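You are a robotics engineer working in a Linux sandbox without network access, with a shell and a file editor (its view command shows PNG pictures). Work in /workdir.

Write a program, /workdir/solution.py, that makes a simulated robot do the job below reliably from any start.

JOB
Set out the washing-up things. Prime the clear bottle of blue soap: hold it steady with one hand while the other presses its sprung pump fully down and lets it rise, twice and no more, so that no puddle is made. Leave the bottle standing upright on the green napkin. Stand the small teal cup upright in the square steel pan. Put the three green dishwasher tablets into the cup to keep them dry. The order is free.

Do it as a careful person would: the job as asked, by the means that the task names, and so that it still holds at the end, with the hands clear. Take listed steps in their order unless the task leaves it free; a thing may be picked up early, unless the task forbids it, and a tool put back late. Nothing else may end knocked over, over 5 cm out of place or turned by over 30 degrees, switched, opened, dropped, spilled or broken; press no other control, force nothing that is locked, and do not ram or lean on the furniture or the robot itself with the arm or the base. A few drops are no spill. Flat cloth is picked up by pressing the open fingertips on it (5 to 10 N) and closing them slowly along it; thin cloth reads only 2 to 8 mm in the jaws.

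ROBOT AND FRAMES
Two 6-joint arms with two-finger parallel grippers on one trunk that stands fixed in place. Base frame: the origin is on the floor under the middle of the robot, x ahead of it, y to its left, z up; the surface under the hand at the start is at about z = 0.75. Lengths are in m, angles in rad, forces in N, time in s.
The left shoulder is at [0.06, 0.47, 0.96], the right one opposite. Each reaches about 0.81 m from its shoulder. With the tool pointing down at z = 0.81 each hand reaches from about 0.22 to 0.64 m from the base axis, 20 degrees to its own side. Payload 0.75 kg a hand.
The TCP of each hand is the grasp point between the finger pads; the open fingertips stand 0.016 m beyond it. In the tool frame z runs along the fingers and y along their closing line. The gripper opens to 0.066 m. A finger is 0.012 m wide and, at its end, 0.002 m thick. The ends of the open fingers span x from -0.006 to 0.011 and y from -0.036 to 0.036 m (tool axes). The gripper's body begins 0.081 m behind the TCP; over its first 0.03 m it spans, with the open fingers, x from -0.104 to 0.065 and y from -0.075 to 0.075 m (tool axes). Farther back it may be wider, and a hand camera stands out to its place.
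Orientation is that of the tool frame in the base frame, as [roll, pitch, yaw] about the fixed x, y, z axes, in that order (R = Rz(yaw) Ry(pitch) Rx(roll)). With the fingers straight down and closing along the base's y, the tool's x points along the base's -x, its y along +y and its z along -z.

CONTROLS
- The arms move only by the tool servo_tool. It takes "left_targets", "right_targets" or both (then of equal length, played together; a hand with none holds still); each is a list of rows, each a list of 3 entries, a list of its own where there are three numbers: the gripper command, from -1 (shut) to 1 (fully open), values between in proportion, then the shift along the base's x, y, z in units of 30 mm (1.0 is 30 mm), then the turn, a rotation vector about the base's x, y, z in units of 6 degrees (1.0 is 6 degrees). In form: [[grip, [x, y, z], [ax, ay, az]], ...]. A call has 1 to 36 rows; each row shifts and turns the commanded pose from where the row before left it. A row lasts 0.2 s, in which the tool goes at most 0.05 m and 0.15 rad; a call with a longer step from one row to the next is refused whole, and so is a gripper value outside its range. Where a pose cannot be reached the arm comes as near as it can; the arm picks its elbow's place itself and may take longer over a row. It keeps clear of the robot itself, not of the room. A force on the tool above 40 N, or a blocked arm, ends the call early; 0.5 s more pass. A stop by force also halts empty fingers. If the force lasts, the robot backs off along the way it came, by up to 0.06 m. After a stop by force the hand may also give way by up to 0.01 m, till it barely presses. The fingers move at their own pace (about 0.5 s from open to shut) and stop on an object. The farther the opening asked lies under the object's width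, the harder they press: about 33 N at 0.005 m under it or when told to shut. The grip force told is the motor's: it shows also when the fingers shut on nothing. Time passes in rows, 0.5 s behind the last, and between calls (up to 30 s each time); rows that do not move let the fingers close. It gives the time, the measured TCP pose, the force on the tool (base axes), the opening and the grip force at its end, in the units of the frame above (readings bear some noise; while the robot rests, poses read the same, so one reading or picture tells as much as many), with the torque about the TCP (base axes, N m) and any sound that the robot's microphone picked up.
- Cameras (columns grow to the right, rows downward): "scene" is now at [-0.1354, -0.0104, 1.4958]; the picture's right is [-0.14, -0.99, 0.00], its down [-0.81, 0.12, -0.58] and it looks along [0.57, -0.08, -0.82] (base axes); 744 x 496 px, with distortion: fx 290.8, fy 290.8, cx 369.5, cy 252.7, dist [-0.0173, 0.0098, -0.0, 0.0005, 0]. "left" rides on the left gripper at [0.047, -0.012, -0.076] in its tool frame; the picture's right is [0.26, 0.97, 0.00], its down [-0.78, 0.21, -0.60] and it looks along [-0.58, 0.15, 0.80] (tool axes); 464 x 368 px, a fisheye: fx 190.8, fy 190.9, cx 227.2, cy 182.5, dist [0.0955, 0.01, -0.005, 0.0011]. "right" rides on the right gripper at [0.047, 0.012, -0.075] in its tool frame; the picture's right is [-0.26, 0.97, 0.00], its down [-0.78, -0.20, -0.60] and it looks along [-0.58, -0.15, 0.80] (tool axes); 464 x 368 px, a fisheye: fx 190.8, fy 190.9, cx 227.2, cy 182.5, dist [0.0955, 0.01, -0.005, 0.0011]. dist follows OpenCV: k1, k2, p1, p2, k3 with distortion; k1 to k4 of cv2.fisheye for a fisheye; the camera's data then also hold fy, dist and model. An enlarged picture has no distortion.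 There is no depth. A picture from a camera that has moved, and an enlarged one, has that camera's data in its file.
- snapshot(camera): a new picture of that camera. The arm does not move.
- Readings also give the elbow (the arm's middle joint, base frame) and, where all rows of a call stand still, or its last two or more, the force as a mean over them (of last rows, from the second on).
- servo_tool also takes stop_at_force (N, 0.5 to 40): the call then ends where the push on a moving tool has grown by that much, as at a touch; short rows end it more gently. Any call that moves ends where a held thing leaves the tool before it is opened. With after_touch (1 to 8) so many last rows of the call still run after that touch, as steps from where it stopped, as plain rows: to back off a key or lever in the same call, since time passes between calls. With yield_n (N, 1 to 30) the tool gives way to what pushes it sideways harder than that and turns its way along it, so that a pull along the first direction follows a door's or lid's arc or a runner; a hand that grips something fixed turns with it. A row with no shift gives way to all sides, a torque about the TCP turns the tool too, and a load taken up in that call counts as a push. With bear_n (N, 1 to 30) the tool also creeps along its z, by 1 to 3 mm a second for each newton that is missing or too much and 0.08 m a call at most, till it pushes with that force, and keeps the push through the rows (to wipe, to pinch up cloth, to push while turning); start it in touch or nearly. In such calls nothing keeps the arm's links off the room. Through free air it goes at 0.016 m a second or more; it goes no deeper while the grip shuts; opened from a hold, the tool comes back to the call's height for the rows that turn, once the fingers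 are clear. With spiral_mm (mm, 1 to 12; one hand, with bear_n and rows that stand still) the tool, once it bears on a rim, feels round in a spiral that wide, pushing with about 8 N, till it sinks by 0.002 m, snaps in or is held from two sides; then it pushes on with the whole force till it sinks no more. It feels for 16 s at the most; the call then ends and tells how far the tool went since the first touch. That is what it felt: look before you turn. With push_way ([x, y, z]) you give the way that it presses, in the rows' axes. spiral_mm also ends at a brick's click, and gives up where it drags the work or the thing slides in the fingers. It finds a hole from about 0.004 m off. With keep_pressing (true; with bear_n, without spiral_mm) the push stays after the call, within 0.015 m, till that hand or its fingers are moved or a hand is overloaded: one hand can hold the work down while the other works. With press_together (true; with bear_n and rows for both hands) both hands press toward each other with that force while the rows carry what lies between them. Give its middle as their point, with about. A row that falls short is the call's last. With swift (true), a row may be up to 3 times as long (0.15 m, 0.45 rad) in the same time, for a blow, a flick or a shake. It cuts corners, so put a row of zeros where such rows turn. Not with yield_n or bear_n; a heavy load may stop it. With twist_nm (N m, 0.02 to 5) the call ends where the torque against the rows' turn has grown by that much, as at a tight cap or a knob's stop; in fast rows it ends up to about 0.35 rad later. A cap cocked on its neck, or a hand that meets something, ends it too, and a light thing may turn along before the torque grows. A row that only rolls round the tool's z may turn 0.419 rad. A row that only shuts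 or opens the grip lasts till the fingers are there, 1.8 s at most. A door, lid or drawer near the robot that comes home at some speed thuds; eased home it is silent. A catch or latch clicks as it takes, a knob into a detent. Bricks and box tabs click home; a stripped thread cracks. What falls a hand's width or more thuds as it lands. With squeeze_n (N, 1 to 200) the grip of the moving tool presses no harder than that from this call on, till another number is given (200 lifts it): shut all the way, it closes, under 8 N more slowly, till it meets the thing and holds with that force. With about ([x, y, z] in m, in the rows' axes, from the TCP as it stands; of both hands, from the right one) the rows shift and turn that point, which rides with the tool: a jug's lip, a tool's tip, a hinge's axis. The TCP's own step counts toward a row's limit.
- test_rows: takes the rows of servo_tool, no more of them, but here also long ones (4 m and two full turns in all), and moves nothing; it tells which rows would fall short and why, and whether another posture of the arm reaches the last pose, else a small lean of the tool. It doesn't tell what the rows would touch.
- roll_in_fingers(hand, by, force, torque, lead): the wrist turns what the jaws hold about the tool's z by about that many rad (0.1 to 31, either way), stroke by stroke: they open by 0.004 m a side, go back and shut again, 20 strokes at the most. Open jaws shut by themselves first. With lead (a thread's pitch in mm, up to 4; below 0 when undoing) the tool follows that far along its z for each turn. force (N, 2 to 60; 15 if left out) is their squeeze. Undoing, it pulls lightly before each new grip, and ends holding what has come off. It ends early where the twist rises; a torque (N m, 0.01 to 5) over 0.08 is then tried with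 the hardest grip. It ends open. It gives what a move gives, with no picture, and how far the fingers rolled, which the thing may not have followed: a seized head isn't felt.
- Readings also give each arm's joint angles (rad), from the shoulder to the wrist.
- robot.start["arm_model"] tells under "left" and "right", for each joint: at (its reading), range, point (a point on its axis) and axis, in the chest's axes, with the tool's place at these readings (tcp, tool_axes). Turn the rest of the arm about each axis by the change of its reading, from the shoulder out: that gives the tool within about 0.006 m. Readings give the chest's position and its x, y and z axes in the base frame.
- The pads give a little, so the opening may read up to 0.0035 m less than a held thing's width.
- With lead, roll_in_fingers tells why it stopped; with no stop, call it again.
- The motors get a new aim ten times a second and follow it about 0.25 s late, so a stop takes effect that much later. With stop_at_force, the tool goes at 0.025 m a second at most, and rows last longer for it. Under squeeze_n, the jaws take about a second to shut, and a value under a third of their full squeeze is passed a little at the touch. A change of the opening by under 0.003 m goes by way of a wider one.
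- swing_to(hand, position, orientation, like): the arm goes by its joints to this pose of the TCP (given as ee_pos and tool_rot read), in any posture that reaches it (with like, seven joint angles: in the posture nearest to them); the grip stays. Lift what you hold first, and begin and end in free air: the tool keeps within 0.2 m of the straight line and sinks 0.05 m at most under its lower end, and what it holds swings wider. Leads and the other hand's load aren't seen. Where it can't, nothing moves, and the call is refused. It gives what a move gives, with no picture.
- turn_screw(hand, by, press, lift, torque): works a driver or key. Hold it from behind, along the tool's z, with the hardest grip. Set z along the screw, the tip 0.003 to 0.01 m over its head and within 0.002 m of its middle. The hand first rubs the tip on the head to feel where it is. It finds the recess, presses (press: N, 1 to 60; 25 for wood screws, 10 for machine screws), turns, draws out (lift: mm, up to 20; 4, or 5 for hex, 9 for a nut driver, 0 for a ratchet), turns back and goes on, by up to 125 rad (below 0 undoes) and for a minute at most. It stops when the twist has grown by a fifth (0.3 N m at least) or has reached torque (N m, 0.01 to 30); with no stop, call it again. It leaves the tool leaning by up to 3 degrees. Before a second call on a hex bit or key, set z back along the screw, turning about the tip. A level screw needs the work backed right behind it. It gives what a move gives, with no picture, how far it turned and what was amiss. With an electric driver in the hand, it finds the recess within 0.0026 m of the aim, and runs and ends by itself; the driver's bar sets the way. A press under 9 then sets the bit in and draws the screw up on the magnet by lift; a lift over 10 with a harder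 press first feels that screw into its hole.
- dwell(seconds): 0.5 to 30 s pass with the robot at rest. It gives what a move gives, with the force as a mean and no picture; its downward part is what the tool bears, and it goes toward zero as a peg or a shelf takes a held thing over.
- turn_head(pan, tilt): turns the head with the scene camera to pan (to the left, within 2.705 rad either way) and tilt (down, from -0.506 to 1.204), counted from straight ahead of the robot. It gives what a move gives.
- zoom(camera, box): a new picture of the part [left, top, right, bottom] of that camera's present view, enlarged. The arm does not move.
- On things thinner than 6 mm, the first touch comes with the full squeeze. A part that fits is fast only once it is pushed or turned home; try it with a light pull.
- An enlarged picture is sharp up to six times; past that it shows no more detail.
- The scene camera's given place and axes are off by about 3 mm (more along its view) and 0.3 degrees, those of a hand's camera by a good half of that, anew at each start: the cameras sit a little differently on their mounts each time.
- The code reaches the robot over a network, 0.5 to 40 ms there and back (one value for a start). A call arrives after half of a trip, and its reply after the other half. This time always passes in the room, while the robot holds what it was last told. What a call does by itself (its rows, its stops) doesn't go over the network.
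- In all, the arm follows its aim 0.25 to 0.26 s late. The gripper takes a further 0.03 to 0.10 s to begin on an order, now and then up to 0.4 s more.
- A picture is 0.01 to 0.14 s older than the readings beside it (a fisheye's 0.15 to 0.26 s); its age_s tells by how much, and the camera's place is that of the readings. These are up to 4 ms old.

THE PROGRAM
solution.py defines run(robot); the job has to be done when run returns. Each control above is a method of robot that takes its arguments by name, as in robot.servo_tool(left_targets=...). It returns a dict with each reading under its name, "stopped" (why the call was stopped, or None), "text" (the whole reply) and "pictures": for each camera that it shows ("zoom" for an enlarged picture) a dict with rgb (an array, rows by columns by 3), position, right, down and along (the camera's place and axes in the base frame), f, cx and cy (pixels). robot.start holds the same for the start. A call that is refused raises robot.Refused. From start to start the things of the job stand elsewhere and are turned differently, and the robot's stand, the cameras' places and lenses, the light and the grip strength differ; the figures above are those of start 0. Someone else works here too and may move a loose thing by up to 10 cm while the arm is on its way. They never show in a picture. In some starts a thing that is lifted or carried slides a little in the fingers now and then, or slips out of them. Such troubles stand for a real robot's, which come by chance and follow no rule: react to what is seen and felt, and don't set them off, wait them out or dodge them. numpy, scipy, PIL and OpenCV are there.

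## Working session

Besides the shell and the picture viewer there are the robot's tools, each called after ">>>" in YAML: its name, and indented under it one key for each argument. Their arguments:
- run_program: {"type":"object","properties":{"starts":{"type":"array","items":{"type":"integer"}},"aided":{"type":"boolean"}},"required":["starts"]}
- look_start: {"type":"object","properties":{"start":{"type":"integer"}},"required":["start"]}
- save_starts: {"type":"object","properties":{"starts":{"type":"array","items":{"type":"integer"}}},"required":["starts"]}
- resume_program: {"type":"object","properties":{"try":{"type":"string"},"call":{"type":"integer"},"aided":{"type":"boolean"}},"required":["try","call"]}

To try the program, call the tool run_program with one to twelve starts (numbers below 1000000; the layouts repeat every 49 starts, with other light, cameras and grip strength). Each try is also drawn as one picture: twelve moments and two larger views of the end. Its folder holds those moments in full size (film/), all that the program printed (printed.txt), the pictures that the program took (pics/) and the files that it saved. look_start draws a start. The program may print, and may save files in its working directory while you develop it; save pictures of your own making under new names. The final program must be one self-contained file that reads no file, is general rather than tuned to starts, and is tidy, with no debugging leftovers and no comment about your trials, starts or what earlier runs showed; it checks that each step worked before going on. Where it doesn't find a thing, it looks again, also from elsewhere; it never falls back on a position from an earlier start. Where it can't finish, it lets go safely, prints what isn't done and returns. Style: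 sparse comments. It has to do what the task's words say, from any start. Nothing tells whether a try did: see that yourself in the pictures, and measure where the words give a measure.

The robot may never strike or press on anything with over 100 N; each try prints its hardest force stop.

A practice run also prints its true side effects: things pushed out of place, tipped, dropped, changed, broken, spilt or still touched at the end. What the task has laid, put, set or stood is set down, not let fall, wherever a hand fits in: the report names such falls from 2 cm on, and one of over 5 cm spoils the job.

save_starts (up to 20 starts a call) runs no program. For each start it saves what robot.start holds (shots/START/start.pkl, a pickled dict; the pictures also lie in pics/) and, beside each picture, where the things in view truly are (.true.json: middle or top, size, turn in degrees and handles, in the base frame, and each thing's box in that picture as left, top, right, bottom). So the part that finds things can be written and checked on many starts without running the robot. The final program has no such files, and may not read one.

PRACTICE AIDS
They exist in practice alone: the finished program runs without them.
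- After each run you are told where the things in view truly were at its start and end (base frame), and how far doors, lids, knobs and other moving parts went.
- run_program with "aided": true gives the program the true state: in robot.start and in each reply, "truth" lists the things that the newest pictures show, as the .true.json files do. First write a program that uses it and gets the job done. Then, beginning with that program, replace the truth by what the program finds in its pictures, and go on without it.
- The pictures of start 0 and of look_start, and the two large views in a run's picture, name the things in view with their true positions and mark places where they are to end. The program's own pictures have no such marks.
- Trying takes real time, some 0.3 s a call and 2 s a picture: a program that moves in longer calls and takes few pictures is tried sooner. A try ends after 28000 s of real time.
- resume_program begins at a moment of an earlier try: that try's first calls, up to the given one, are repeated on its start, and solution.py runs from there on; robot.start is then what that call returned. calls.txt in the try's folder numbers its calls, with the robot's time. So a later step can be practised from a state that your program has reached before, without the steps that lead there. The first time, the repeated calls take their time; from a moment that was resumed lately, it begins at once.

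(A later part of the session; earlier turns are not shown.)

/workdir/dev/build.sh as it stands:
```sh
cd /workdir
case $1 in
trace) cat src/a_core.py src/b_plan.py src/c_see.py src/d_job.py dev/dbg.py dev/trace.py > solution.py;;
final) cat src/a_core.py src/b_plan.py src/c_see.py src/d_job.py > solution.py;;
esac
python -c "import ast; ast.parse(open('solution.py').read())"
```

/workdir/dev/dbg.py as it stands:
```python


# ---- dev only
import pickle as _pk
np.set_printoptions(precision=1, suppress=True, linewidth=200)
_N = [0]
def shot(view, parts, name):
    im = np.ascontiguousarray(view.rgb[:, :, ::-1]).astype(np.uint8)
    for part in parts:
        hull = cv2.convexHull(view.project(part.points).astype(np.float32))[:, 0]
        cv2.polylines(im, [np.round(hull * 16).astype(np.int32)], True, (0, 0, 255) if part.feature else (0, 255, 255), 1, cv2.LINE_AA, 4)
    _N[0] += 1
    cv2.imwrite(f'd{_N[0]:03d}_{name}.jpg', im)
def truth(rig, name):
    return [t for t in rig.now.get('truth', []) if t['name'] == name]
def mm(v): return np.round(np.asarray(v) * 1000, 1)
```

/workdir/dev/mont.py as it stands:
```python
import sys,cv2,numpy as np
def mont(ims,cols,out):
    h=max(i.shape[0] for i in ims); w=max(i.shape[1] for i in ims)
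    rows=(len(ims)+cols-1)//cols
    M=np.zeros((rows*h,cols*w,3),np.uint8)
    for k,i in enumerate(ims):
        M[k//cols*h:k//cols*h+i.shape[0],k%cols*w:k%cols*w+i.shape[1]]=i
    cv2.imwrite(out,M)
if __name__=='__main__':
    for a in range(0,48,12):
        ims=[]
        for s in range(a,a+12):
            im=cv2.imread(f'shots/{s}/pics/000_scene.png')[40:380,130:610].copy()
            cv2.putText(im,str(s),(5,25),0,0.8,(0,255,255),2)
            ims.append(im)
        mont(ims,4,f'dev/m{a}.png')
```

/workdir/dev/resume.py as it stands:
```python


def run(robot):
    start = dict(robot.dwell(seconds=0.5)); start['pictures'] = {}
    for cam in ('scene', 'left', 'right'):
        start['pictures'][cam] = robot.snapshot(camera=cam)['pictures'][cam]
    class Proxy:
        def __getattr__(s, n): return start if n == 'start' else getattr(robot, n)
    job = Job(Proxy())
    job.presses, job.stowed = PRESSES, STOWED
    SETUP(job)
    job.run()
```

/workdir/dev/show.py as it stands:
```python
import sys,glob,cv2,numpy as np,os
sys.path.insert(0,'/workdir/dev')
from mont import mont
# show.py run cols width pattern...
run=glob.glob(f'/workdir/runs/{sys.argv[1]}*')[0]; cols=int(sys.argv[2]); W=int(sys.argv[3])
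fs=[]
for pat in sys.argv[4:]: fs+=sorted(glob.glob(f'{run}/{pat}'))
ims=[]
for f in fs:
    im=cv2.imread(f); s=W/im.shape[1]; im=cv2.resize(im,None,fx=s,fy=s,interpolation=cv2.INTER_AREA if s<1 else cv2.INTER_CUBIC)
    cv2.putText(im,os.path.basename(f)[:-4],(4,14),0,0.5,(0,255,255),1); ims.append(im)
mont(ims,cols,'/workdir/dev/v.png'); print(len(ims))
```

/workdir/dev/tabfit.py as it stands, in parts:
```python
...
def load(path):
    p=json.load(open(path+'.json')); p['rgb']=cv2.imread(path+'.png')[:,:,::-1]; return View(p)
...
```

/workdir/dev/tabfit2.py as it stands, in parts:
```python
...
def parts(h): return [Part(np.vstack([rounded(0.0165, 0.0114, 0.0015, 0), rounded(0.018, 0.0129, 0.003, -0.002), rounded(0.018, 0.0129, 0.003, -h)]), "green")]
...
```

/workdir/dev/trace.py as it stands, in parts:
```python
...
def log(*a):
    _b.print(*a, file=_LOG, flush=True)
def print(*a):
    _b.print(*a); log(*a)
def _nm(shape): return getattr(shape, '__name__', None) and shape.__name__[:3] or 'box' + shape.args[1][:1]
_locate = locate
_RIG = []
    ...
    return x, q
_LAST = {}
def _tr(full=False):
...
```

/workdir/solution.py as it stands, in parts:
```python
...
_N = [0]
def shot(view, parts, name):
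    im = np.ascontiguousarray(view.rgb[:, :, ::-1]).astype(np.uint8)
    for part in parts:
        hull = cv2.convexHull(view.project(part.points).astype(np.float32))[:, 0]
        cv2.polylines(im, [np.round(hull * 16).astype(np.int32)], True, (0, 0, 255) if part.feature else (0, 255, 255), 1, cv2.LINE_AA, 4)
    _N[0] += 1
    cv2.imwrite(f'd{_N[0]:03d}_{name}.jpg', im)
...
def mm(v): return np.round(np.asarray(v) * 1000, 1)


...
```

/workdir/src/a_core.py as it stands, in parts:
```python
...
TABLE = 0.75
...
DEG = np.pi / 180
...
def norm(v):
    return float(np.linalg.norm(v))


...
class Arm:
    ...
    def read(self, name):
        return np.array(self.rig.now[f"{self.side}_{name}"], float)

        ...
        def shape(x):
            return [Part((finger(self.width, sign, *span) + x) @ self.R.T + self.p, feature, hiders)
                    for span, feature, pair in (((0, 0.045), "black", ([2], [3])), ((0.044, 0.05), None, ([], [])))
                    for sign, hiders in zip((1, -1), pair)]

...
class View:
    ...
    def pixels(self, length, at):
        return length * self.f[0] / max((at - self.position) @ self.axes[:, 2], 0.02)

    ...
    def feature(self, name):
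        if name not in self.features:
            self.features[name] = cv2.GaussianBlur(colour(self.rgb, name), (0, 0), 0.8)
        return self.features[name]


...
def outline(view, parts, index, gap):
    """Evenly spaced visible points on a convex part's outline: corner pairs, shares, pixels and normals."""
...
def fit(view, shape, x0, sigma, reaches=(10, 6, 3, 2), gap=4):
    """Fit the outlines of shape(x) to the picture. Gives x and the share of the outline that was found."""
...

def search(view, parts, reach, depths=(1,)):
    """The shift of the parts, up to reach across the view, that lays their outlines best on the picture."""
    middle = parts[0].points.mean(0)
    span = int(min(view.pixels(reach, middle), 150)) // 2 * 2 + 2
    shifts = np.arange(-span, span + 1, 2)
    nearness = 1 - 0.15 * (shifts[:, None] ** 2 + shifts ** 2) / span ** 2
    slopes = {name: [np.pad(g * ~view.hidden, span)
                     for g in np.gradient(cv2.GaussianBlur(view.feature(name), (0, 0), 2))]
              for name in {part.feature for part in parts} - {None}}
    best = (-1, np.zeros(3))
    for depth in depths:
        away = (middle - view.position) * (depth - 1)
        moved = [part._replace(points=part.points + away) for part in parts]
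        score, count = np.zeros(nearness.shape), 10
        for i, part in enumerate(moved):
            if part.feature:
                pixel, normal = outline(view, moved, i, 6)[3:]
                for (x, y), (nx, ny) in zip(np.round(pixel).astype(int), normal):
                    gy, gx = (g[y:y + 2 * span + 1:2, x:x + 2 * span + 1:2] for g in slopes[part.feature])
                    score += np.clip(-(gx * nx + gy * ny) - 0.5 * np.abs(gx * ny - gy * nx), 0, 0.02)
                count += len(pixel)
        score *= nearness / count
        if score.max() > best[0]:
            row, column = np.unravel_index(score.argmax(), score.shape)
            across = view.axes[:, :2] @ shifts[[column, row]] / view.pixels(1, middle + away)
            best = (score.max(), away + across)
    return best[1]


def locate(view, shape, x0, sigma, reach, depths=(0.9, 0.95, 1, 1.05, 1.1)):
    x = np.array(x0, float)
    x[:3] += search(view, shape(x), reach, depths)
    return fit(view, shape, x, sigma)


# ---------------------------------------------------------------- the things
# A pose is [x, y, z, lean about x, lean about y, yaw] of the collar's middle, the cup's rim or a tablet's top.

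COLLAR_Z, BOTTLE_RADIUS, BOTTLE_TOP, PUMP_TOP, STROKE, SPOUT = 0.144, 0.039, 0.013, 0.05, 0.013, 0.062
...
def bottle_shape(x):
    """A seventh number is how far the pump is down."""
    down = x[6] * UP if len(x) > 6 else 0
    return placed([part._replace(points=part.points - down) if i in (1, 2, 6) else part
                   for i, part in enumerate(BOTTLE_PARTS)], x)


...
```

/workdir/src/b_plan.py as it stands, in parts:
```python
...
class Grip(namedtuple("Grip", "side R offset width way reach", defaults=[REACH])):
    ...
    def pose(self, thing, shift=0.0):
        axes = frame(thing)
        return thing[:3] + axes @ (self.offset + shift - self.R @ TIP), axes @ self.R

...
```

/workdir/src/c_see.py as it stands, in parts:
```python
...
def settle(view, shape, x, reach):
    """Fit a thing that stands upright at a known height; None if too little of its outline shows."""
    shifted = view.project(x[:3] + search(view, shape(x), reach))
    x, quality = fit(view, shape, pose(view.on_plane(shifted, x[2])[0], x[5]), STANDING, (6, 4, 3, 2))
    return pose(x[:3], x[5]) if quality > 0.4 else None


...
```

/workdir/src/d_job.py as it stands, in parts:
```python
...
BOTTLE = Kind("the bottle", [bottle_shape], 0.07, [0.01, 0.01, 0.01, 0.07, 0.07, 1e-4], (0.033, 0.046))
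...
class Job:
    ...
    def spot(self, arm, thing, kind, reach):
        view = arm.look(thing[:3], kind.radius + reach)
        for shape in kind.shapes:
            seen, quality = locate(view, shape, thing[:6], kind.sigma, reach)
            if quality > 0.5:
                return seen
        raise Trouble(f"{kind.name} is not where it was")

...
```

View /workdir/dev/v.png

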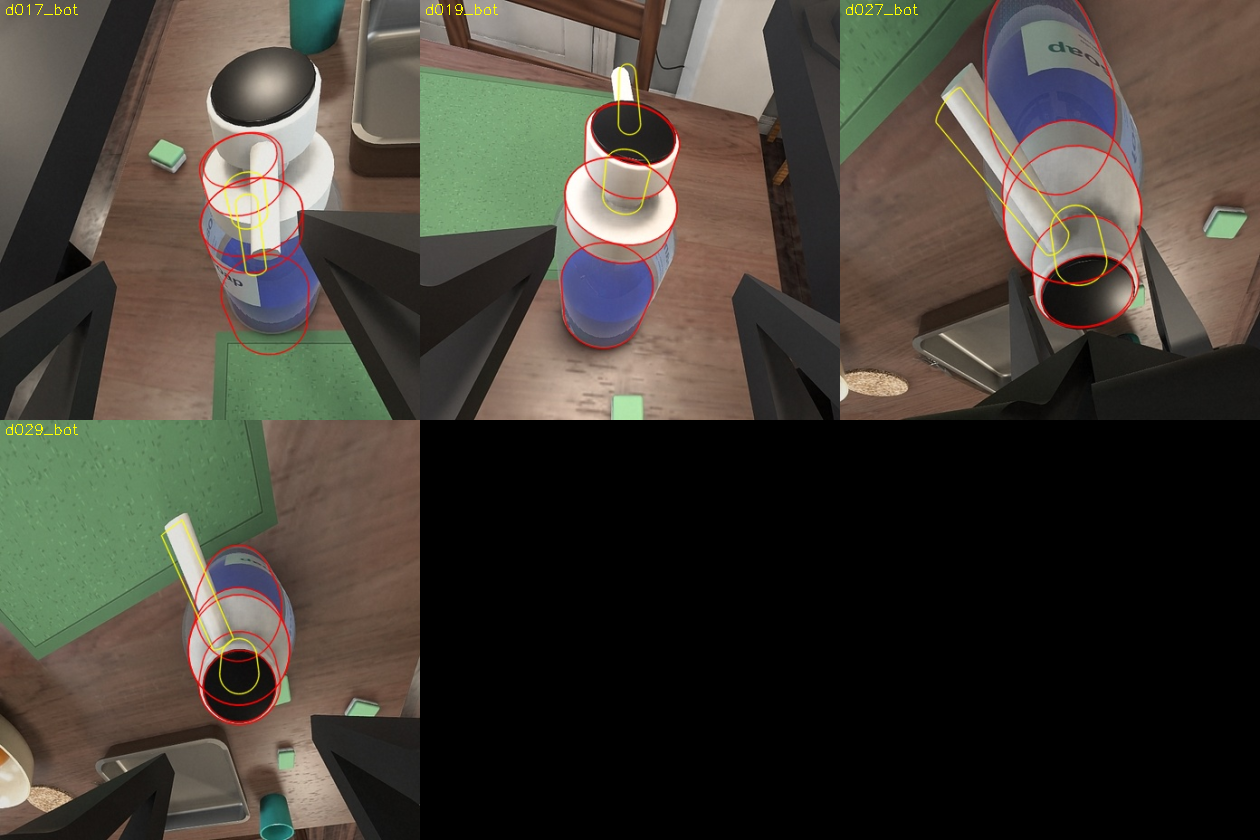

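```bash
cd /workdir; python - <<'EOF'
p='src/a_core.py'; s=open(p).read()
old='''def locate(view, shape, x0, sigma, reach, depths=(0.9, 0.95, 1, 1.05, 1.1)):
    x = np.array(x0, float)
    x[:3] += search(view, shape(x), reach, depths)
'''
new='''def locate(view, shape, x0, sigma, reach):
    x = np.array(x0, float)
    steps = int(np.clip(reach / norm(x[:3] - view.position) / 0.05, 2, 4))
    x[:3] += search(view, shape(x), reach, 1 + 0.05 * np.arange(-steps, steps + 1))
'''
assert old in s; open(p,'w').write(s.replace(old,new))
EOF
sed -n 63,66p runs/047_start2041/calls.txt; sh dev/build.sh trace; cat dev/resume.py >> solution.py; cat >> solution.py <<'EOF'
PRESSES, STOWED = 0, 0
def SETUP(job):
    for arm in job.arms.values(): pass
    job.tries_left = {job.bottle_step: 1}
EOF
```

```text
63 75.4 s swing_to
64 76.6 s swing_to
65 76.6 s zoom
66 81.2 s servo_tool
```

>>> resume_program:
  try: "047_start2041"
  call: 64

```text
start 2041: the program ran to its end; ended at 94 s after 20 calls; force stops 0; side effects: none; picture: runs/049_start2041/film.png
truly, at the start (base frame, m): hand soap bottle middle [0.553, 0.022, 0.828], turned -65.0 degrees; hand soap pump middle [0.549, 0.02, 0.928], slid to -0.0 (shut 0.0, open 0.013); green napkin middle [0.52, -0.21, 0.75], its own corners [[0.647, -0.041, 0.75], [0.35, -0.083, 0.75], [0.392, -0.38, 0.75], [0.689, -0.338, 0.75]], 100% lying open; brush cup middle [0.4, 0.3, 0.788], turned 180.0 degrees; cakepan top [0.55, 0.19, 0.754], turned 180.0 degrees; dishwasher tablet middle [0.365, 0.179, 0.758], turned -96.0 degrees; dishwasher tablet middle [0.256, 0.115, 0.758], turned -26.0 degrees; dishwasher tablet middle [0.365, 0.058, 0.758], turned -86.0 degrees; cake pan middle [0.55, 0.19, 0.772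], turned 180.0 degrees
truly, at the end (base frame, m): hand soap bottle middle [0.395, -0.041, 0.829], turned 9.0 degrees; hand soap pump middle [0.395, -0.045, 0.929], slid to -0.0 (shut 0.0, open 0.013); green napkin middle [0.52, -0.21, 0.75], its own corners [[0.647, -0.041, 0.75], [0.35, -0.083, 0.75], [0.392, -0.38, 0.75], [0.689, -0.338, 0.75]], 100% lying open; brush cup middle [0.4, 0.3, 0.788], turned 180.0 degrees; cakepan top [0.55, 0.19, 0.754], turned 180.0 degrees; dishwasher tablet middle [0.365, 0.179, 0.758], turned -96.0 degrees; dishwasher tablet middle [0.256, 0.115, 0.758], turned -26.0 degrees; dishwasher tablet middle [0.365, 0.058, 0.758], turned -86.0 degrees; bunch of keys middle [0.4, -0.23, 0.754], turned -150.0 degrees
truly, parts that move: hand soap pump slides from 0 (shut) to 13 (open) mm: -0 at the start, -0 to 0.3 on the way, -0 at the end
Looking again: the bottle is not where it was.
Not done: the pump was pressed 0 of 2 times; the bottle does not stand on the napkin; 0 of 3 tablets are in the cup; the cup does not stand in the pan.
```

```bash
cd /workdir; head -12 runs/049_start2041/trace.txt | cut -c1-170; python dev/show.py '049_start2041' 2 500 'd0*_bot*'; ls runs/049_start2041/pics | tail -14 | paste -s
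```

```text
SURVEY s001 {'bot': '393 -40 278', 'cup': '400 297 -0', 'pan': '548 187 0', 'nap': '519 -208 8'} ['364 176 84 h16', '364 58 100 h16', '256 114 156 h16'] [([399.4, -235.7]
   truth 
PRIME t=78 call 3 
 l jaws[0.0] c4 p [ 280.7  399.6 1094.8] w 0.0 g 19.7 F [ 5.2 -0.9  5.3] | 
 r jaws[0.06] c5 p [ 283.1 -398.5 1094.2] w 59.6 g 0.1 F [8.4 4.  3.9] | 
 r go c8 off [ 0.5  0.3 -0. ] w 59.6 | 
  d002 see bot jump [ 22.9   4.5 -12.7] lean/yaw [-0.7 -1.4  0. ] q 0.20
Looking again: the bottle is not where it was.
 r jaws[0.06] c10 p [ 413.4 -131.4  966.3] w 59.6 g 0.0 F [-12.2  -6.9   2.2] | 
 r rise[0.01] c12 p [ 415.9 -130.6  974.8] w 59.6 g 0.2 F [ 1.5  1.  -9.9] | 
 r go c13 off [ 0.9 -0.2  1.8] w 59.6 | 
SURVEY s003 {'bot': '393 -40 278', 'cup': '400 297 -0', 'pan': '548 187 0', 'nap': '519 -207 8'} ['364 176 84 h16', '364 58 100 h16', '256 114 156 h16'] [([399.4, -235.7]
1
079_left.json	079_left.png	080_right.json	080_right.png	081_zoom.json	081_zoom.png	082_zoom.json	082_zoom.png	083_zoom.json	083_zoom.png	090_zoom.json	090_zoom.png	099_zoom.json	099_zoom.png
```

View /workdir/dev/v.png

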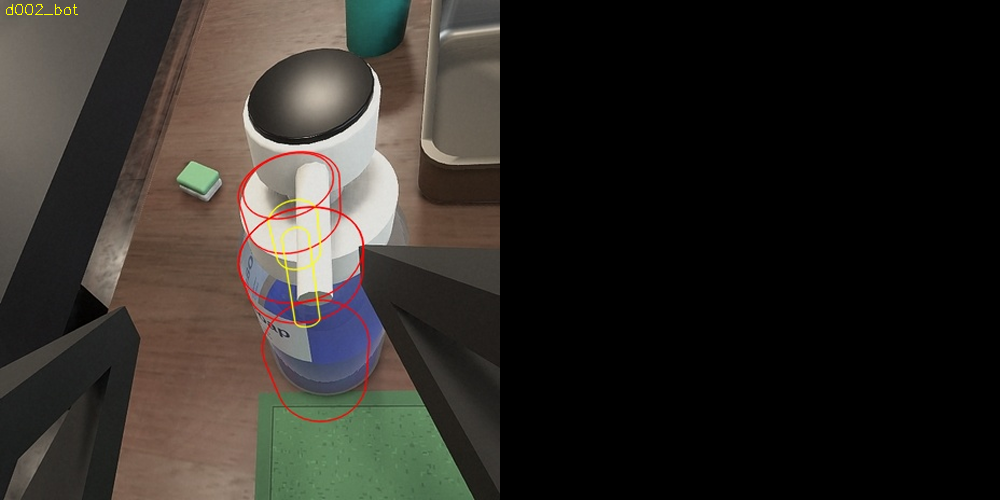

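```bash
cd /workdir; cat > dev/lock.py <<'EOF'
import glob, json, sys
from PIL import Image
exec(''.join(open(f'/workdir/src/{n}.py').read() for n in ('a_core','b_plan','c_see','d_job')))
np.set_printoptions(precision=1, suppress=True)
f='/workdir/runs/049_start2041/pics/090_zoom.json'
d=json.load(open(f)); d['rgb']=np.array(Image.open(f[:-4]+'png').convert('RGB')); v=View(d)
x0=pose([0.393,-0.040,TABLE+COLLAR_Z],278*DEG)
print('dist',norm(x0[:3]-v.position),'px/40mm',v.pixels(0.04,x0[:3]),v.size)
for dep in np.arange(0.7,1.25,0.05):
    s=search(v,bottle_shape(x0),0.04,(dep,)); x=x0.copy(); x[:3]+=s
    x,q=fit(v,bottle_shape,x,BOTTLE.sigma)
    print('%.2f'%dep,s*1e3,(x[:3]-x0[:3])*1e3,x[3:5]/DEG,'q %.2f'%q)
EOF
python dev/lock.py
```

```text
dist 0.20386157067971394 px/40mm 73.78221332486672 [464 464]
0.70 [ 40.2 -18.3  46.9] [ 39.5 -16.4  44.3] [ 0.1 -1. ] q 0.12
0.75 [ 36.  -17.   37.6] [34.5 -0.9 27.2] [4.9 0.5] q 0.68
0.80 [36.5 -5.3 31.8] [34.5 -0.6 27.1] [5.  0.5] q 0.71
0.85 [36.1  2.7 24.6] [34.5 -0.6 27. ] [5.  0.5] q 0.70
0.90 [22.4  2.5 17.1] [26.3 -0.3 20.3] [ 2.4 -1. ] q 0.10
0.95 [22.3  7.3  8.4] [25.   8.8  8.5] [ 3.7 -2.3] q 0.17
1.00 [25.1  0.4 -6.8] [ 24.9   4.  -10.1] [-0.5 -1.7] q 0.19
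1.05 [ 23.2   9.  -13.3] [ 23.1   9.1 -13.9] [-2.  -1.8] q 0.22
1.10 [ 23.6  26.7 -16.3] [ 23.4  23.7 -15.2] [ 2.5 -1.3] q 0.20
1.15 [ 23.9  28.4 -26.6] [ 24.4  31.9 -29.5] [1.9 0.3] q 0.21
1.20 [ 16.8  32.5 -33.8] [ 19.8  30.1 -27.4] [ 2.7 -1.9] q 0.27
```

```bash
cd /workdir; python - <<'EOF'
p='src/a_core.py'; s=open(p).read()
old=s[s.index('def search(view'):s.index('# ---------------------------------------------------------------- the things')]
new='''def search(view, parts, reach, depths=(1,)):
    """For each depth, the shift across the view that lays the parts' outlines best on the picture; the best first."""
    middle = parts[0].points.mean(0)
    span = int(min(view.pixels(reach, middle), 150)) // 2 * 2 + 2
    shifts = np.arange(-span, span + 1, 2)
    nearness = 1 - 0.15 * (shifts[:, None] ** 2 + shifts ** 2) / span ** 2
    slopes = {name: [np.pad(g * ~view.hidden, span)
                     for g in np.gradient(cv2.GaussianBlur(view.feature(name), (0, 0), 2))]
              for name in {part.feature for part in parts} - {None}}
    found = []
    for depth in depths:
        away = (middle - view.position) * (depth - 1)
        moved = [part._replace(points=part.points + away) for part in parts]
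        score, count = np.zeros(nearness.shape), 10
        for i, part in enumerate(moved):
            if part.feature:
                pixel, normal = outline(view, moved, i, 6)[3:]
                for (x, y), (nx, ny) in zip(np.round(pixel).astype(int), normal):
                    gy, gx = (g[y:y + 2 * span + 1:2, x:x + 2 * span + 1:2] for g in slopes[part.feature])
                    score += np.clip(-(gx * nx + gy * ny) - 0.5 * np.abs(gx * ny - gy * nx), 0, 0.02)
                count += len(pixel)
        score *= nearness / count
        row, column = np.unravel_index(score.argmax(), score.shape)
        found.append((score.max(), away + view.axes[:, :2] @ shifts[[column, row]] / view.pixels(1, middle + away)))
    return [shift for _, shift in sorted(found, key=lambda result: -result[0])]


def locate(view, shape, x0, sigma, reach):
    """The pose of a thing within reach of x0; None if its outline is not found."""
    steps = int(np.clip(reach / norm(x0[:3] - view.position) / 0.04, 2, 5))
    for shift in search(view, shape(x0), reach, 1 + 0.05 * np.arange(-steps, steps + 1)):
        x, quality = fit(view, shape, x0 + pose(shift), sigma)
        if quality > 0.5:
            return x
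    return None


'''
s=s.replace(old,new); open(p,'w').write(s)
p='src/c_see.py'; s=open(p).read()
old='search(view, shape(x), reach))'; assert old in s
open(p,'w').write(s.replace(old,'search(view, shape(x), reach)[0])'))
p='src/d_job.py'; s=open(p).read()
old='''            seen, quality = locate(view, shape, thing[:6], kind.sigma, reach)
            if quality > 0.5:
                return seen
'''
new='''            seen = locate(view, shape, thing[:6], kind.sigma, reach)
            if seen is not None:
                return seen
'''
assert old in s; open(p,'w').write(s.replace(old,new))
p='dev/trace.py'; s=open(p).read()
old=s[s.index('_locate = locate'):s.index('_LAST = {}')]
new='''_locate0 = locate
_fit = fit
_FITS = []
def fit(*a, **k):
    r = _fit(*a, **k); _FITS.append(r); return r
def _locate(view, shape, x0, sigma, reach):
    _FITS.clear(); _locate0(view, shape, x0, sigma, reach)
    return max(_FITS, key=lambda r: r[1])
_RIG = []
def locate(view, shape, x0, sigma, reach):
    x, q = _locate(view, shape, x0, sigma, reach)
    log(f'  d{_N[0] + 1:03d} see', _nm(shape), 'jump', mm(x[:3] - x0[:3]), 'lean/yaw', np.round((x[3:6] - np.r_[0, 0, x0[5]]) / DEG, 1), 'RETRY%d' % len(_FITS) * (len(_FITS) > 1), 'q %.2f' % q)
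    shot(view, shape(x), _nm(shape))
    return x if q > 0.5 else None
'''
open(p,'w').write(s.replace(old,new))
EOF
grep -n "locate(" src/*.py; sh dev/build.sh trace; cat dev/resume.py >> solution.py; cat >> solution.py <<'EOF'
PRESSES, STOWED = 0, 0
def SETUP(job):
    job.tries_left = {job.bottle_step: 1}
EOF
```

```text
src/a_core.py:459:def locate(view, shape, x0, sigma, reach):
src/d_job.py:95:            seen = locate(view, shape, thing[:6], kind.sigma, reach)
```

>>> resume_program:
  try: "047_start2041"
  call: 64

```text
start 2041: the program ran to its end; ended at 130 s after 63 calls; force stops 0; side effects: none; picture: runs/050_start2041/film.png
truly, at the start (base frame, m): hand soap bottle middle [0.553, 0.022, 0.828], turned -65.0 degrees; hand soap pump middle [0.549, 0.02, 0.928], slid to -0.0 (shut 0.0, open 0.013); green napkin middle [0.52, -0.21, 0.75], its own corners [[0.647, -0.041, 0.75], [0.35, -0.083, 0.75], [0.392, -0.38, 0.75], [0.689, -0.338, 0.75]], 100% lying open; brush cup middle [0.4, 0.3, 0.788], turned 180.0 degrees; cakepan top [0.55, 0.19, 0.754], turned 180.0 degrees; dishwasher tablet middle [0.365, 0.179, 0.758], turned -96.0 degrees; dishwasher tablet middle [0.256, 0.115, 0.758], turned -26.0 degrees; dishwasher tablet middle [0.365, 0.058, 0.758], turned -86.0 degrees; cake pan middle [0.55, 0.19, 0.772], turned 180.0 degrees
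truly, at the end (base frame, m): hand soap bottle middle [0.398, -0.041, 0.828], turned 6.0 degrees; hand soap pump middle [0.398, -0.045, 0.928], slid to -0.0 (shut 0.0, open 0.013); green napkin middle [0.519, -0.21, 0.75], its own corners [[0.647, -0.041, 0.75], [0.351, -0.085, 0.75], [0.392, -0.38, 0.75], [0.689, -0.338, 0.75]], 100% lying open; brush cup middle [0.4, 0.3, 0.788], turned 180.0 degrees; cakepan top [0.55, 0.19, 0.754], turned 180.0 degrees; dishwasher tablet middle [0.365, 0.179, 0.758], turned -96.0 degrees; dishwasher tablet middle [0.256, 0.115, 0.758], turned -26.0 degrees; dishwasher tablet middle [0.365, 0.058, 0.758], turned -86.0 degrees; bunch of keys middle [0.4, -0.23, 0.754], turned -150.0 degrees
truly, parts that move: hand soap pump slides from 0 (shut) to 13 (open) mm: -0 at the start, -0 to 13 on the way, -0 at the end
Not done: the bottle does not stand on the napkin; 0 of 3 tablets are in the cup; the cup does not stand in the pan.
```

```bash
cd /workdir; sed -n 3,42p runs/050_start2041/trace.txt | cut -c1-150; grep -h "^ [lr] go.*\| see bot" runs/0{2[4-9],3[0-7],47}_*/trace.txt | grep "see" | python3 -c "
import sys,re,numpy as np
J=[np.linalg.norm(np.array(re.search(r'jump \[(.*?)\]',l).group(1).split(),float)) for l in sys.stdin]
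print(len(J), np.round(sorted(J)[-12:]))"
```

```text
PRIME t=78 call 3 
 l jaws[0.0] c4 p [ 280.7  399.6 1094.8] w 0.0 g 19.8 F [ 4.1 -1.4  4.9] | 
 r jaws[0.06] c5 p [ 283.  -398.4 1094. ] w 59.6 g 0.2 F [9.6 3.2 2.4] | 
 r go c8 off [-1.  -0.3 -1.7] w 59.6 | 
  d002 see bot jump [32.7 -3.1 24.5] lean/yaw [ 4.8  0.9 -0. ] RETRY4 q 0.75
 r go c10 off [0.1 0.5 0.3] w 59.6 | 
  d003 see bot jump [3.7 2.1 7.8] lean/yaw [ 5.5  0.7 -0. ]  q 0.78
 r go c12 off [ 1.2 -0.3 -1.5] w 59.6 | 
  d004 see bot jump [-8.4  2.5 -8. ] lean/yaw [ 5.  1. -0.]  q 0.80
 r go c14 off [-0.9 -0.4 -3.8] w 59.6 | 
  d005 see bot jump [-3.4 -4.5 -2.6] lean/yaw [4.5 1.5 0. ]  q 0.78
 r go c16 off [-1.  -0.2  3.1] w 59.6 | 
  d006 see bot jump [ 3.1 -2.6 -0.9] lean/yaw [ 4.4  1.2 -0. ]  q 0.71
 r go c18 off [-0.2 -0.1  1.2] w 59.6 | 
  d007 see bot jump [ 2.5 -1.4  1. ] lean/yaw [ 4.5  0.9 -0. ]  q 0.75
 r go c20 off [0.8 0.2 0.5] w 59.6 | 
  FINAL bot err [1.8 2.7 1.6] q 0.72 pitch 22 stretch 0.465
 r press[10] c22 p [433.1 -67.6 934. ] w 59.6 g 0.3 F [-8.3 -5.  13.4] | 
  pump depth -0.2 tips [-4.6 -7.4 18.8] Fh [-8.3 -5.  13.4] 
  PLACE bot [-0.1 -0.4]
 l go c26 off [ 0.2 -0.4 -3.6] w 0.0 | 
  d008 see bot jump [-3.7 -3.   6.2] lean/yaw [-2.   2.9 -0. ]  q 0.87
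 l go c28 off [ 1.1  2.3 -3.1] w 0.0 | 
  d009 see bot jump [ 1.   1.2 -3.6] lean/yaw [-2.4  2.9 -0. ]  q 0.87
 l go c30 off [0.1 1.4 1.8] w 0.0 | 
  d010 see bot jump [1.9 1.  2.2] lean/yaw [-2.3  2.7 -0. ]  q 0.84
 l go c32 off [-1.8 -0.1  1.8] w 0.0 | 
  FINAL bot err [-1.  -2.2  1.9] q 0.86 pitch 53 stretch 0.522
 l press[17] c34 p [394.6 -35.7 955.2] w 0.0 g 19.8 F [ 1.6  1.  19.8] | 
  pump depth 12.4 tips [-0.9 -6.5 19.3] Fh [-4.5 -3.  14. ] 
 l rise[0.028] c38 p [392.2 -33.  986.9] w 0.0 g 20.3 F [-5.5  7.4 -6.4] | 
  pump depth -0.8 tips [-3.5 -6.4 19.5] Fh [-5.7 -3.1 14.4] 
  d011 see bot jump [ 1.7 -0.2  1.1] lean/yaw [-1.9  2.9  0. ]  q 0.81
 l go c41 off [-2.1  1.6 -5.6] w 0.0 | 
 l press[17] c42 p [395.6 -34.4 955.3] w 0.0 g 21.1 F [ 3.3 -2.8 20.3] | 
  pump depth 12.4 tips [ 0.7 -5.7 19.2] Fh [-4.6 -2.8 15.3] 
 l rise[0.028] c46 p [394.6 -30.7 986.4] w 0.0 g 20.6 F [-8.4  9.1 -4.8] | 
  pump depth -0.8 tips [-2.6 -5.9 19.1] Fh [-3.4 -2.  14.4] 
 l go c48 off [  1.8   0.3 -13.6] w 0.0 | 
 l go c49 off [ 1.1 -0.2 -2.7] w 0.0 | 
871 [22. 23. 23. 23. 23. 24. 25. 25. 27. 27. 32. 34.]
```

```bash
cd /workdir; sh dev/build.sh trace; python3 -c "print([(s,s%49) for s in (2064,2084,2069,2072,2077,2080,2091,2096,2100,2106)])"
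```

```text
[(2064, 6), (2084, 26), (2069, 11), (2072, 14), (2077, 19), (2080, 22), (2091, 33), (2096, 38), (2100, 42), (2106, 48)]
```

>>> run_program:
  starts: [2064,2084,2069,2072,2077,2080,2091,2096,2100,2106]

```text
start 2064: the program ran to its end; ended at 300 s after 287 calls; force stops 0; side effects: none; picture: runs/051_start2064/film.png
truly, at the start (base frame, m): hand soap bottle middle [0.425, 0.062, 0.828], turned 179.0 degrees; hand soap pump middle [0.425, 0.066, 0.928], slid to -0.0 (shut 0.0, open 0.013); green napkin middle [0.57, -0.21, 0.75], its own corners [[0.697, -0.041, 0.75], [0.4, -0.083, 0.75], [0.442, -0.38, 0.75], [0.739, -0.338, 0.75]], 100% lying open; brush cup middle [0.45, 0.3, 0.788], turned 180.0 degrees; cakepan top [0.6, 0.19, 0.754], turned 180.0 degrees; dishwasher tablet middle [0.358, 0.191, 0.758], turned 137.0 degrees; dishwasher tablet middle [0.341, 0.091, 0.758], turned -57.0 degrees; dishwasher tablet middle [0.565, 0.052, 0.758], turned -157.0 degrees; bunch of keys middle [0.45, -0.23, 0.754], turned -150.0 degrees
truly, at the end (base frame, m): hand soap bottle middle [0.575, -0.218, 0.829], turned 89.0 degrees; hand soap pump middle [0.579, -0.218, 0.929], slid to -0.0 (shut 0.0, open 0.013); green napkin middle [0.571, -0.211, 0.75], its own corners [[0.698, -0.041, 0.75], [0.404, -0.087, 0.75], [0.442, -0.379, 0.75], [0.739, -0.338, 0.75]], 100% lying open; brush cup middle [0.562, 0.217, 0.792], turned -177.0 degrees; cakepan top [0.6, 0.19, 0.754], turned 180.0 degrees; dishwasher tablet middle [0.562, 0.216, 0.766], turned 161.0 degrees; dishwasher tablet middle [0.561, 0.213, 0.782], turned -24.0 degrees; dishwasher tablet middle [0.561, 0.216, 0.798], turned -18.0 degrees; bunch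 of keys middle [0.45, -0.231, 0.754], turned -151.0 degrees
truly, parts that move: hand soap pump slides from 0 (shut) to 13 (open) mm: -0 at the start, -0 to 13 on the way, -0 at the end
Done.

start 2084: the program ran to its end; ended at 297 s after 290 calls; force stops 0; side effects: none; picture: runs/051_start2084/film.png
truly, at the start (base frame, m): hand soap bottle middle [0.385, -0.003, 0.828], turned 60.0 degrees; hand soap pump middle [0.388, -0.005, 0.928], slid to -0.0 (shut 0.0, open 0.013); green napkin middle [0.57, -0.26, 0.75], its own corners [[0.697, -0.091, 0.75], [0.4, -0.133, 0.75], [0.442, -0.429, 0.75], [0.739, -0.388, 0.75]], 100% lying open; brush cup middle [0.45, 0.25, 0.788], turned 180.0 degrees; cakepan top [0.6, 0.14, 0.754], turned -180.0 degrees; dishwasher tablet middle [0.464, 0.133, 0.758], turned 122.0 degrees; dishwasher tablet middle [0.415, 0.086, 0.758], turned -87.0 degrees; dishwasher tablet middle [0.544, 0.007, 0.758], turned -87.0 degrees; bunch of keys middle [0.45, -0.28, 0.754], turned -150.0 degrees
truly, at the end (base frame, m): hand soap bottle middle [0.581, -0.25, 0.829], turned -34.0 degrees; hand soap pump middle [0.579, -0.253, 0.929], slid to -0.0 (shut 0.0, open 0.013); green napkin middle [0.57, -0.26, 0.75], its own corners [[0.697, -0.091, 0.75], [0.4, -0.133, 0.75], [0.442, -0.429, 0.75], [0.739, -0.388, 0.75]], 100% lying open; brush cup middle [0.571, 0.158, 0.792], turned -132.0 degrees; cakepan top [0.6, 0.14, 0.754], turned 180.0 degrees; dishwasher tablet middle [0.573, 0.159, 0.782], turned 34.0 degrees; dishwasher tablet middle [0.572, 0.16, 0.766], turned 26.0 degrees; dishwasher tablet middle [0.572, 0.161, 0.798], turned -155.0 degrees; bunch of keys middle [0.45, -0.28, 0.754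], turned -150.0 degrees
truly, parts that move: hand soap pump slides from 0 (shut) to 13 (open) mm: -0 at the start, -0 to 13 on the way, -0 at the end
Done.

start 2069: the program ran to its end; ended at 423 s after 363 calls; force stops 3, the hardest at 40 N; side effects: none; picture: runs/051_start2069/film.png
truly, at the start (base frame, m): hand soap bottle middle [0.585, 0.024, 0.828], turned 84.0 degrees; hand soap pump middle [0.589, 0.024, 0.928], slid to -0.0 (shut 0.0, open 0.013); green napkin middle [0.52, -0.21, 0.75], its own corners [[0.647, -0.041, 0.75], [0.35, -0.083, 0.75], [0.392, -0.379, 0.75], [0.689, -0.338, 0.75]], 100% lying open; brush cup middle [0.4, 0.3, 0.788], turned 180.0 degrees; cakepan top [0.55, 0.19, 0.754], turned -180.0 degrees; dishwasher tablet middle [0.311, 0.179, 0.758], turned -110.0 degrees; dishwasher tablet middle [0.326, 0.015, 0.758], turned 101.0 degrees; dishwasher tablet middle [0.418, 0.061, 0.758], turned -72.0 degrees; cake pan middle [0.55, 0.19, 0.772], turned -180.0 degrees
truly, at the end (base frame, m): hand soap bottle middle [0.516, -0.211, 0.829], turned 89.0 degrees; hand soap pump middle [0.52, -0.211, 0.929], slid to -0.0 (shut 0.0, open 0.013); green napkin middle [0.52, -0.21, 0.75], its own corners [[0.647, -0.041, 0.75], [0.35, -0.083, 0.75], [0.392, -0.379, 0.75], [0.689, -0.338, 0.75]], 100% lying open; brush cup middle [0.532, 0.197, 0.792], turned 177.0 degrees; cakepan top [0.55, 0.19, 0.754], turned -180.0 degrees; dishwasher tablet middle [0.531, 0.199, 0.766], turned -18.0 degrees; dishwasher tablet middle [0.531, 0.196, 0.782], turned 170.0 degrees; dishwasher tablet middle [0.531, 0.196, 0.798], turned -15.0 degrees; bunch of keys middle [0.4, -0.23, 0.754], turned -150.0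 degrees
truly, parts that move: hand soap pump slides from 0 (shut) to 13 (open) mm: -0 at the start, -0 to 13 on the way, -0 at the end
Looking again: the bottle is not in the fingers.
STOP call 143 stopped in row 5 (right hand): the force on the tool passed its limit 
Looking again: the right arm was stopped: stopped in row 5 (right hand): the force on the tool passed its limit at 40 N (the readings are from after the stop); the commanded pose is now the measured one.
STOP call 172 stopped in row 5 (right hand): the force on the tool passed its limit 
STOP call 174 stopped in row 4 (right hand): the force on the tool passed its limit 
Looking again: the right arm was stopped: stopped in row 4 (right hand): the force on the tool passed its limit at 40 N (the readings are from after the stop); the commanded pose is now the measured one.
Done.

start 2072: the program ran to its end; ended at 242 s after 248 calls; force stops 0; side effects: none; picture: runs/051_start2072/film.png
truly, at the start (base frame, m): hand soap bottle middle [0.476, -0.044, 0.828], turned 7.0 degrees; hand soap pump middle [0.476, -0.048, 0.928], slid to -0.0 (shut 0.0, open 0.013); green napkin middle [0.57, -0.26, 0.75], its own corners [[0.697, -0.091, 0.75], [0.4, -0.133, 0.75], [0.442, -0.43, 0.75], [0.739, -0.388, 0.75]], 100% lying open; brush cup middle [0.45, 0.25, 0.788], turned 180.0 degrees; cakepan top [0.6, 0.14, 0.754], turned 180.0 degrees; dishwasher tablet middle [0.393, 0.127, 0.758], turned -110.0 degrees; dishwasher tablet middle [0.34, -0.042, 0.758], turned 36.0 degrees; dishwasher tablet middle [0.339, 0.088, 0.758], turned 138.0 degrees; cake pan middle [0.6, 0.14, 0.772], turned 180.0 degrees
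truly, at the end (base frame, m): hand soap bottle middle [0.57, -0.256, 0.829], turned -10.0 degrees; hand soap pump middle [0.569, -0.26, 0.929], slid to -0.0 (shut 0.0, open 0.013); green napkin middle [0.569, -0.261, 0.75], its own corners [[0.695, -0.093, 0.75], [0.401, -0.133, 0.75], [0.442, -0.429, 0.75], [0.738, -0.388, 0.75]], 100% lying open; brush cup middle [0.559, 0.164, 0.792], turned -178.0 degrees; cakepan top [0.6, 0.14, 0.754], turned 180.0 degrees; dishwasher tablet middle [0.56, 0.164, 0.766], turned -17.0 degrees; dishwasher tablet middle [0.56, 0.164, 0.798], turned -17.0 degrees; dishwasher tablet middle [0.56, 0.161, 0.782], turned 163.0 degrees; bunch of keys middle [0.45, -0.281, 0.754], turned -150.0 degrees
truly, parts that move: hand soap pump slides from 0 (shut) to 13 (open) mm: -0 at the start, -0 to 13 on the way, -0 at the end
Done.

start 2077: the program ran to its end; ended at 267 s after 268 calls; force stops 0; side effects: none; picture: runs/051_start2077/film.png
truly, at the start (base frame, m): hand soap bottle middle [0.453, -0.027, 0.828], turned 83.0 degrees; hand soap pump middle [0.457, -0.027, 0.928], slid to -0.0 (shut 0.0, open 0.013); green napkin middle [0.52, -0.26, 0.75], its own corners [[0.647, -0.091, 0.75], [0.35, -0.133, 0.75], [0.392, -0.429, 0.75], [0.689, -0.388, 0.75]], 100% lying open; brush cup middle [0.4, 0.25, 0.788], turned 180.0 degrees; cakepan top [0.55, 0.14, 0.754], turned -180.0 degrees; dishwasher tablet middle [0.337, 0.14, 0.758], turned -84.0 degrees; dishwasher tablet middle [0.339, 0.062, 0.758], turned -103.0 degrees; dishwasher tablet middle [0.354, -0.019, 0.758], turned -55.0 degrees; cake pan middle [0.55, 0.14, 0.772], turned -180.0 degrees; bunch of keys middle [0.4, -0.28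, 0.754], turned -150.0 degrees
truly, at the end (base frame, m): hand soap bottle middle [0.525, -0.263, 0.829], turned 89.0 degrees; hand soap pump middle [0.529, -0.263, 0.929], slid to -0.0 (shut 0.0, open 0.013); green napkin middle [0.52, -0.26, 0.75], its own corners [[0.647, -0.091, 0.75], [0.35, -0.133, 0.75], [0.392, -0.429, 0.75], [0.689, -0.388, 0.75]], 100% lying open; brush cup middle [0.512, 0.168, 0.792], turned -175.0 degrees; cakepan top [0.55, 0.14, 0.754], turned 180.0 degrees; dishwasher tablet middle [0.513, 0.167, 0.782], turned 145.0 degrees; dishwasher tablet middle [0.513, 0.169, 0.766], turned 152.0 degrees; dishwasher tablet middle [0.513, 0.173, 0.798], turned -23.0 degrees; bunch of keys middle [0.4, -0.28, 0.754], turned -150.0 degrees
truly, parts that move: hand soap pump slides from 0 (shut) to 13 (open) mm: -0 at the start, -0 to 13 on the way, -0 at the end
Looking again: the tablet is not where it was.
Done.

start 2080: the program ran to its end; ended at 238 s after 253 calls; force stops 0; side effects: none; picture: runs/051_start2080/film.png
truly, at the start (base frame, m): hand soap bottle middle [0.543, 0.01, 0.828], turned -5.0 degrees; hand soap pump middle [0.543, 0.006, 0.928], slid to -0.0 (shut 0.0, open 0.013); green napkin middle [0.52, -0.21, 0.75], its own corners [[0.647, -0.041, 0.75], [0.35, -0.083, 0.75], [0.392, -0.38, 0.75], [0.689, -0.338, 0.75]], 100% lying open; brush cup middle [0.4, 0.3, 0.788], turned 180.0 degrees; cakepan top [0.55, 0.19, 0.754], turned 180.0 degrees; dishwasher tablet middle [0.417, 0.158, 0.758], turned 67.0 degrees; dishwasher tablet middle [0.314, 0.154, 0.758], turned 38.0 degrees; dishwasher tablet middle [0.321, 0.076, 0.758], turned -99.0 degrees; bunch of keys middle [0.4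, -0.23, 0.754], turned -150.0 degrees; cake pan middle [0.55, 0.19, 0.772], turned 180.0 degrees
truly, at the end (base frame, m): hand soap bottle middle [0.527, -0.209, 0.829], turned 10.0 degrees; hand soap pump middle [0.528, -0.213, 0.929], slid to -0.0 (shut 0.0, open 0.013); green napkin middle [0.52, -0.21, 0.75], its own corners [[0.647, -0.041, 0.75], [0.35, -0.083, 0.75], [0.392, -0.38, 0.75], [0.689, -0.338, 0.75]], 100% lying open; brush cup middle [0.53, 0.198, 0.792], turned 172.0 degrees; cakepan top [0.55, 0.19, 0.754], turned 180.0 degrees; dishwasher tablet middle [0.527, 0.195, 0.798], turned 135.0 degrees; dishwasher tablet middle [0.528, 0.199, 0.782], turned -21.0 degrees; dishwasher tablet middle [0.528, 0.198, 0.766], turned -25.0 degrees; bunch of keys middle [0.4, -0.23, 0.754], turned -150.0 degrees
truly, parts that move: hand soap pump slides from 0 (shut) to 13 (open) mm: -0 at the start, -0 to 13 on the way, -0 at the end
Done.

start 2091: the program ran to its end; ended at 250 s after 247 calls; force stops 0; side effects: none; picture: runs/051_start2091/film.png
truly, at the start (base frame, m): hand soap bottle middle [0.541, -0.036, 0.828], turned 12.0 degrees; hand soap pump middle [0.542, -0.04, 0.928], slid to -0.0 (shut 0.0, open 0.013); green napkin middle [0.62, -0.26, 0.75], its own corners [[0.747, -0.091, 0.75], [0.45, -0.133, 0.75], [0.492, -0.43, 0.75], [0.789, -0.388, 0.75]], 100% lying open; brush cup middle [0.5, 0.25, 0.788], turned 180.0 degrees; cakepan top [0.65, 0.14, 0.754], turned 180.0 degrees; dishwasher tablet middle [0.389, 0.075, 0.758], turned 105.0 degrees; dishwasher tablet middle [0.317, 0.034, 0.758], turned 152.0 degrees; dishwasher tablet middle [0.446, 0.008, 0.758], turned -177.0 degrees
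truly, at the end (base frame, m): hand soap bottle middle [0.621, -0.263, 0.829], turned -31.0 degrees; hand soap pump middle [0.619, -0.267, 0.929], slid to -0.0 (shut 0.0, open 0.013); green napkin middle [0.619, -0.26, 0.75], its own corners [[0.747, -0.091, 0.75], [0.45, -0.133, 0.75], [0.492, -0.43, 0.75], [0.789, -0.388, 0.75]], 100% lying open; brush cup middle [0.606, 0.161, 0.792], turned -156.0 degrees; cakepan top [0.65, 0.14, 0.754], turned 180.0 degrees; dishwasher tablet middle [0.605, 0.16, 0.782], turned 179.0 degrees; dishwasher tablet middle [0.606, 0.159, 0.766], turned 179.0 degrees; dishwasher tablet middle [0.603, 0.157, 0.798], turned -17.0 degrees; bunch of keys middle [0.5, -0.28, 0.754], turned -150.0 degrees
truly, parts that move: hand soap pump slides from 0 (shut) to 13 (open) mm: -0 at the start, -0 to 13 on the way, -0 at the end
Done.

start 2096: the program ran to its end; ended at 237 s after 245 calls; force stops 0; side effects: none; picture: runs/051_start2096/film.png
truly, at the start (base frame, m): hand soap bottle middle [0.551, 0.023, 0.828], turned 35.0 degrees; hand soap pump middle [0.553, 0.02, 0.928], slid to -0.0 (shut 0.0, open 0.013); green napkin middle [0.57, -0.21, 0.75], its own corners [[0.697, -0.041, 0.75], [0.4, -0.083, 0.75], [0.442, -0.379, 0.75], [0.739, -0.338, 0.75]], 100% lying open; brush cup middle [0.45, 0.3, 0.788], turned 180.0 degrees; cakepan top [0.6, 0.19, 0.754], turned -180.0 degrees; dishwasher tablet middle [0.357, 0.098, 0.758], turned 164.0 degrees; dishwasher tablet middle [0.265, 0.073, 0.758], turned -167.0 degrees; dishwasher tablet middle [0.397, 0.032, 0.758], turned -40.0 degrees; bunch of keys middle [0.45, -0.23, 0.754], turned -150.0 degrees
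truly, at the end (base frame, m): hand soap bottle middle [0.572, -0.212, 0.829], turned -9.0 degrees; hand soap pump middle [0.571, -0.216, 0.929], slid to -0.0 (shut 0.0, open 0.013); green napkin middle [0.57, -0.21, 0.75], its own corners [[0.697, -0.041, 0.75], [0.4, -0.083, 0.75], [0.442, -0.379, 0.75], [0.739, -0.338, 0.75]], 100% lying open; brush cup middle [0.556, 0.209, 0.792], turned 176.0 degrees; cakepan top [0.6, 0.19, 0.754], turned 180.0 degrees; dishwasher tablet middle [0.555, 0.21, 0.766], turned 161.0 degrees; dishwasher tablet middle [0.555, 0.209, 0.782], turned 162.0 degrees; dishwasher tablet middle [0.556, 0.208, 0.798], turned -30.0 degrees; bunch of keys middle [0.45, -0.23, 0.754], turned -150.0 degrees
truly, parts that move: hand soap pump slides from 0 (shut) to 13 (open) mm: -0 at the start, -0 to 13 on the way, -0 at the end
Done.

start 2100: the program ran to its end; ended at 267 s after 264 calls; force stops 0; side effects: none; picture: runs/051_start2100/film.png
truly, at the start (base frame, m): hand soap bottle middle [0.437, 0.005, 0.828], turned -100.0 degrees; hand soap pump middle [0.433, 0.006, 0.928], slid to -0.0 (shut 0.0, open 0.013); green napkin middle [0.57, -0.26, 0.75], its own corners [[0.697, -0.091, 0.75], [0.4, -0.133, 0.75], [0.442, -0.43, 0.75], [0.739, -0.388, 0.75]], 100% lying open; brush cup middle [0.45, 0.25, 0.788], turned 180.0 degrees; cakepan top [0.6, 0.14, 0.754], turned 180.0 degrees; dishwasher tablet middle [0.424, 0.146, 0.758], turned 2.0 degrees; dishwasher tablet middle [0.418, 0.094, 0.758], turned 110.0 degrees; dishwasher tablet middle [0.343, 0.045, 0.758], turned 47.0 degrees; bunch of keys middle [0.45, -0.28, 0.754], turned -150.0 degrees
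truly, at the end (base frame, m): hand soap bottle middle [0.572, -0.265, 0.829], turned -10.0 degrees; hand soap pump middle [0.571, -0.269, 0.929], slid to -0.0 (shut 0.0, open 0.013); green napkin middle [0.57, -0.26, 0.75], its own corners [[0.697, -0.091, 0.75], [0.401, -0.133, 0.75], [0.442, -0.43, 0.75], [0.739, -0.388, 0.75]], 100% lying open; brush cup middle [0.556, 0.163, 0.792], turned -179.0 degrees; cakepan top [0.6, 0.14, 0.754], turned 180.0 degrees; dishwasher tablet middle [0.554, 0.166, 0.782], turned -46.0 degrees; dishwasher tablet middle [0.554, 0.165, 0.766], turned 145.0 degrees; dishwasher tablet middle [0.557, 0.166, 0.798], turned -44.0 degrees; bunch of keys middle [0.45, -0.28, 0.754], turned -150.0 degrees
truly, parts that move: hand soap pump slides from 0 (shut) to 13 (open) mm: -0 at the start, -0 to 13 on the way, -0 at the end
Looking again: the tablet is not where it was.
Done.

start 2106: the program ran to its end; ended at 241 s after 254 calls; force stops 0; side effects: none; picture: runs/051_start2106/film.png
truly, at the start (base frame, m): hand soap bottle middle [0.521, 0.025, 0.828], turned -9.0 degrees; hand soap pump middle [0.52, 0.021, 0.928], slid to -0.0 (shut 0.0, open 0.013); green napkin middle [0.57, -0.21, 0.75], its own corners [[0.697, -0.041, 0.75], [0.4, -0.083, 0.75], [0.442, -0.38, 0.75], [0.739, -0.338, 0.75]], 100% lying open; brush cup middle [0.45, 0.3, 0.788], turned 180.0 degrees; cakepan top [0.6, 0.19, 0.754], turned 180.0 degrees; dishwasher tablet middle [0.418, 0.184, 0.758], turned -114.0 degrees; dishwasher tablet middle [0.394, -0.009, 0.758], turned 116.0 degrees; dishwasher tablet middle [0.347, 0.062, 0.758], turned 99.0 degrees; bunch of keys middle [0.45, -0.23, 0.754], turned -150.0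 degrees
truly, at the end (base frame, m): hand soap bottle middle [0.571, -0.216, 0.829], turned -12.0 degrees; hand soap pump middle [0.57, -0.22, 0.929], slid to -0.0 (shut 0.0, open 0.013); green napkin middle [0.57, -0.21, 0.75], its own corners [[0.697, -0.041, 0.75], [0.4, -0.083, 0.75], [0.442, -0.379, 0.75], [0.739, -0.338, 0.75]], 100% lying open; brush cup middle [0.557, 0.211, 0.792], turned -175.0 degrees; cakepan top [0.6, 0.19, 0.754], turned 180.0 degrees; dishwasher tablet middle [0.558, 0.212, 0.766], turned -16.0 degrees; dishwasher tablet middle [0.56, 0.214, 0.798], turned -172.0 degrees; dishwasher tablet middle [0.557, 0.211, 0.782], turned 163.0 degrees; bunch of keys middle [0.45, -0.23, 0.754], turned -150.0 degrees
truly, parts that move: hand soap pump slides from 0 (shut) to 13 (open) mm: -0 at the start, -0 to 13 on the way, -0 at the end
Done.
```

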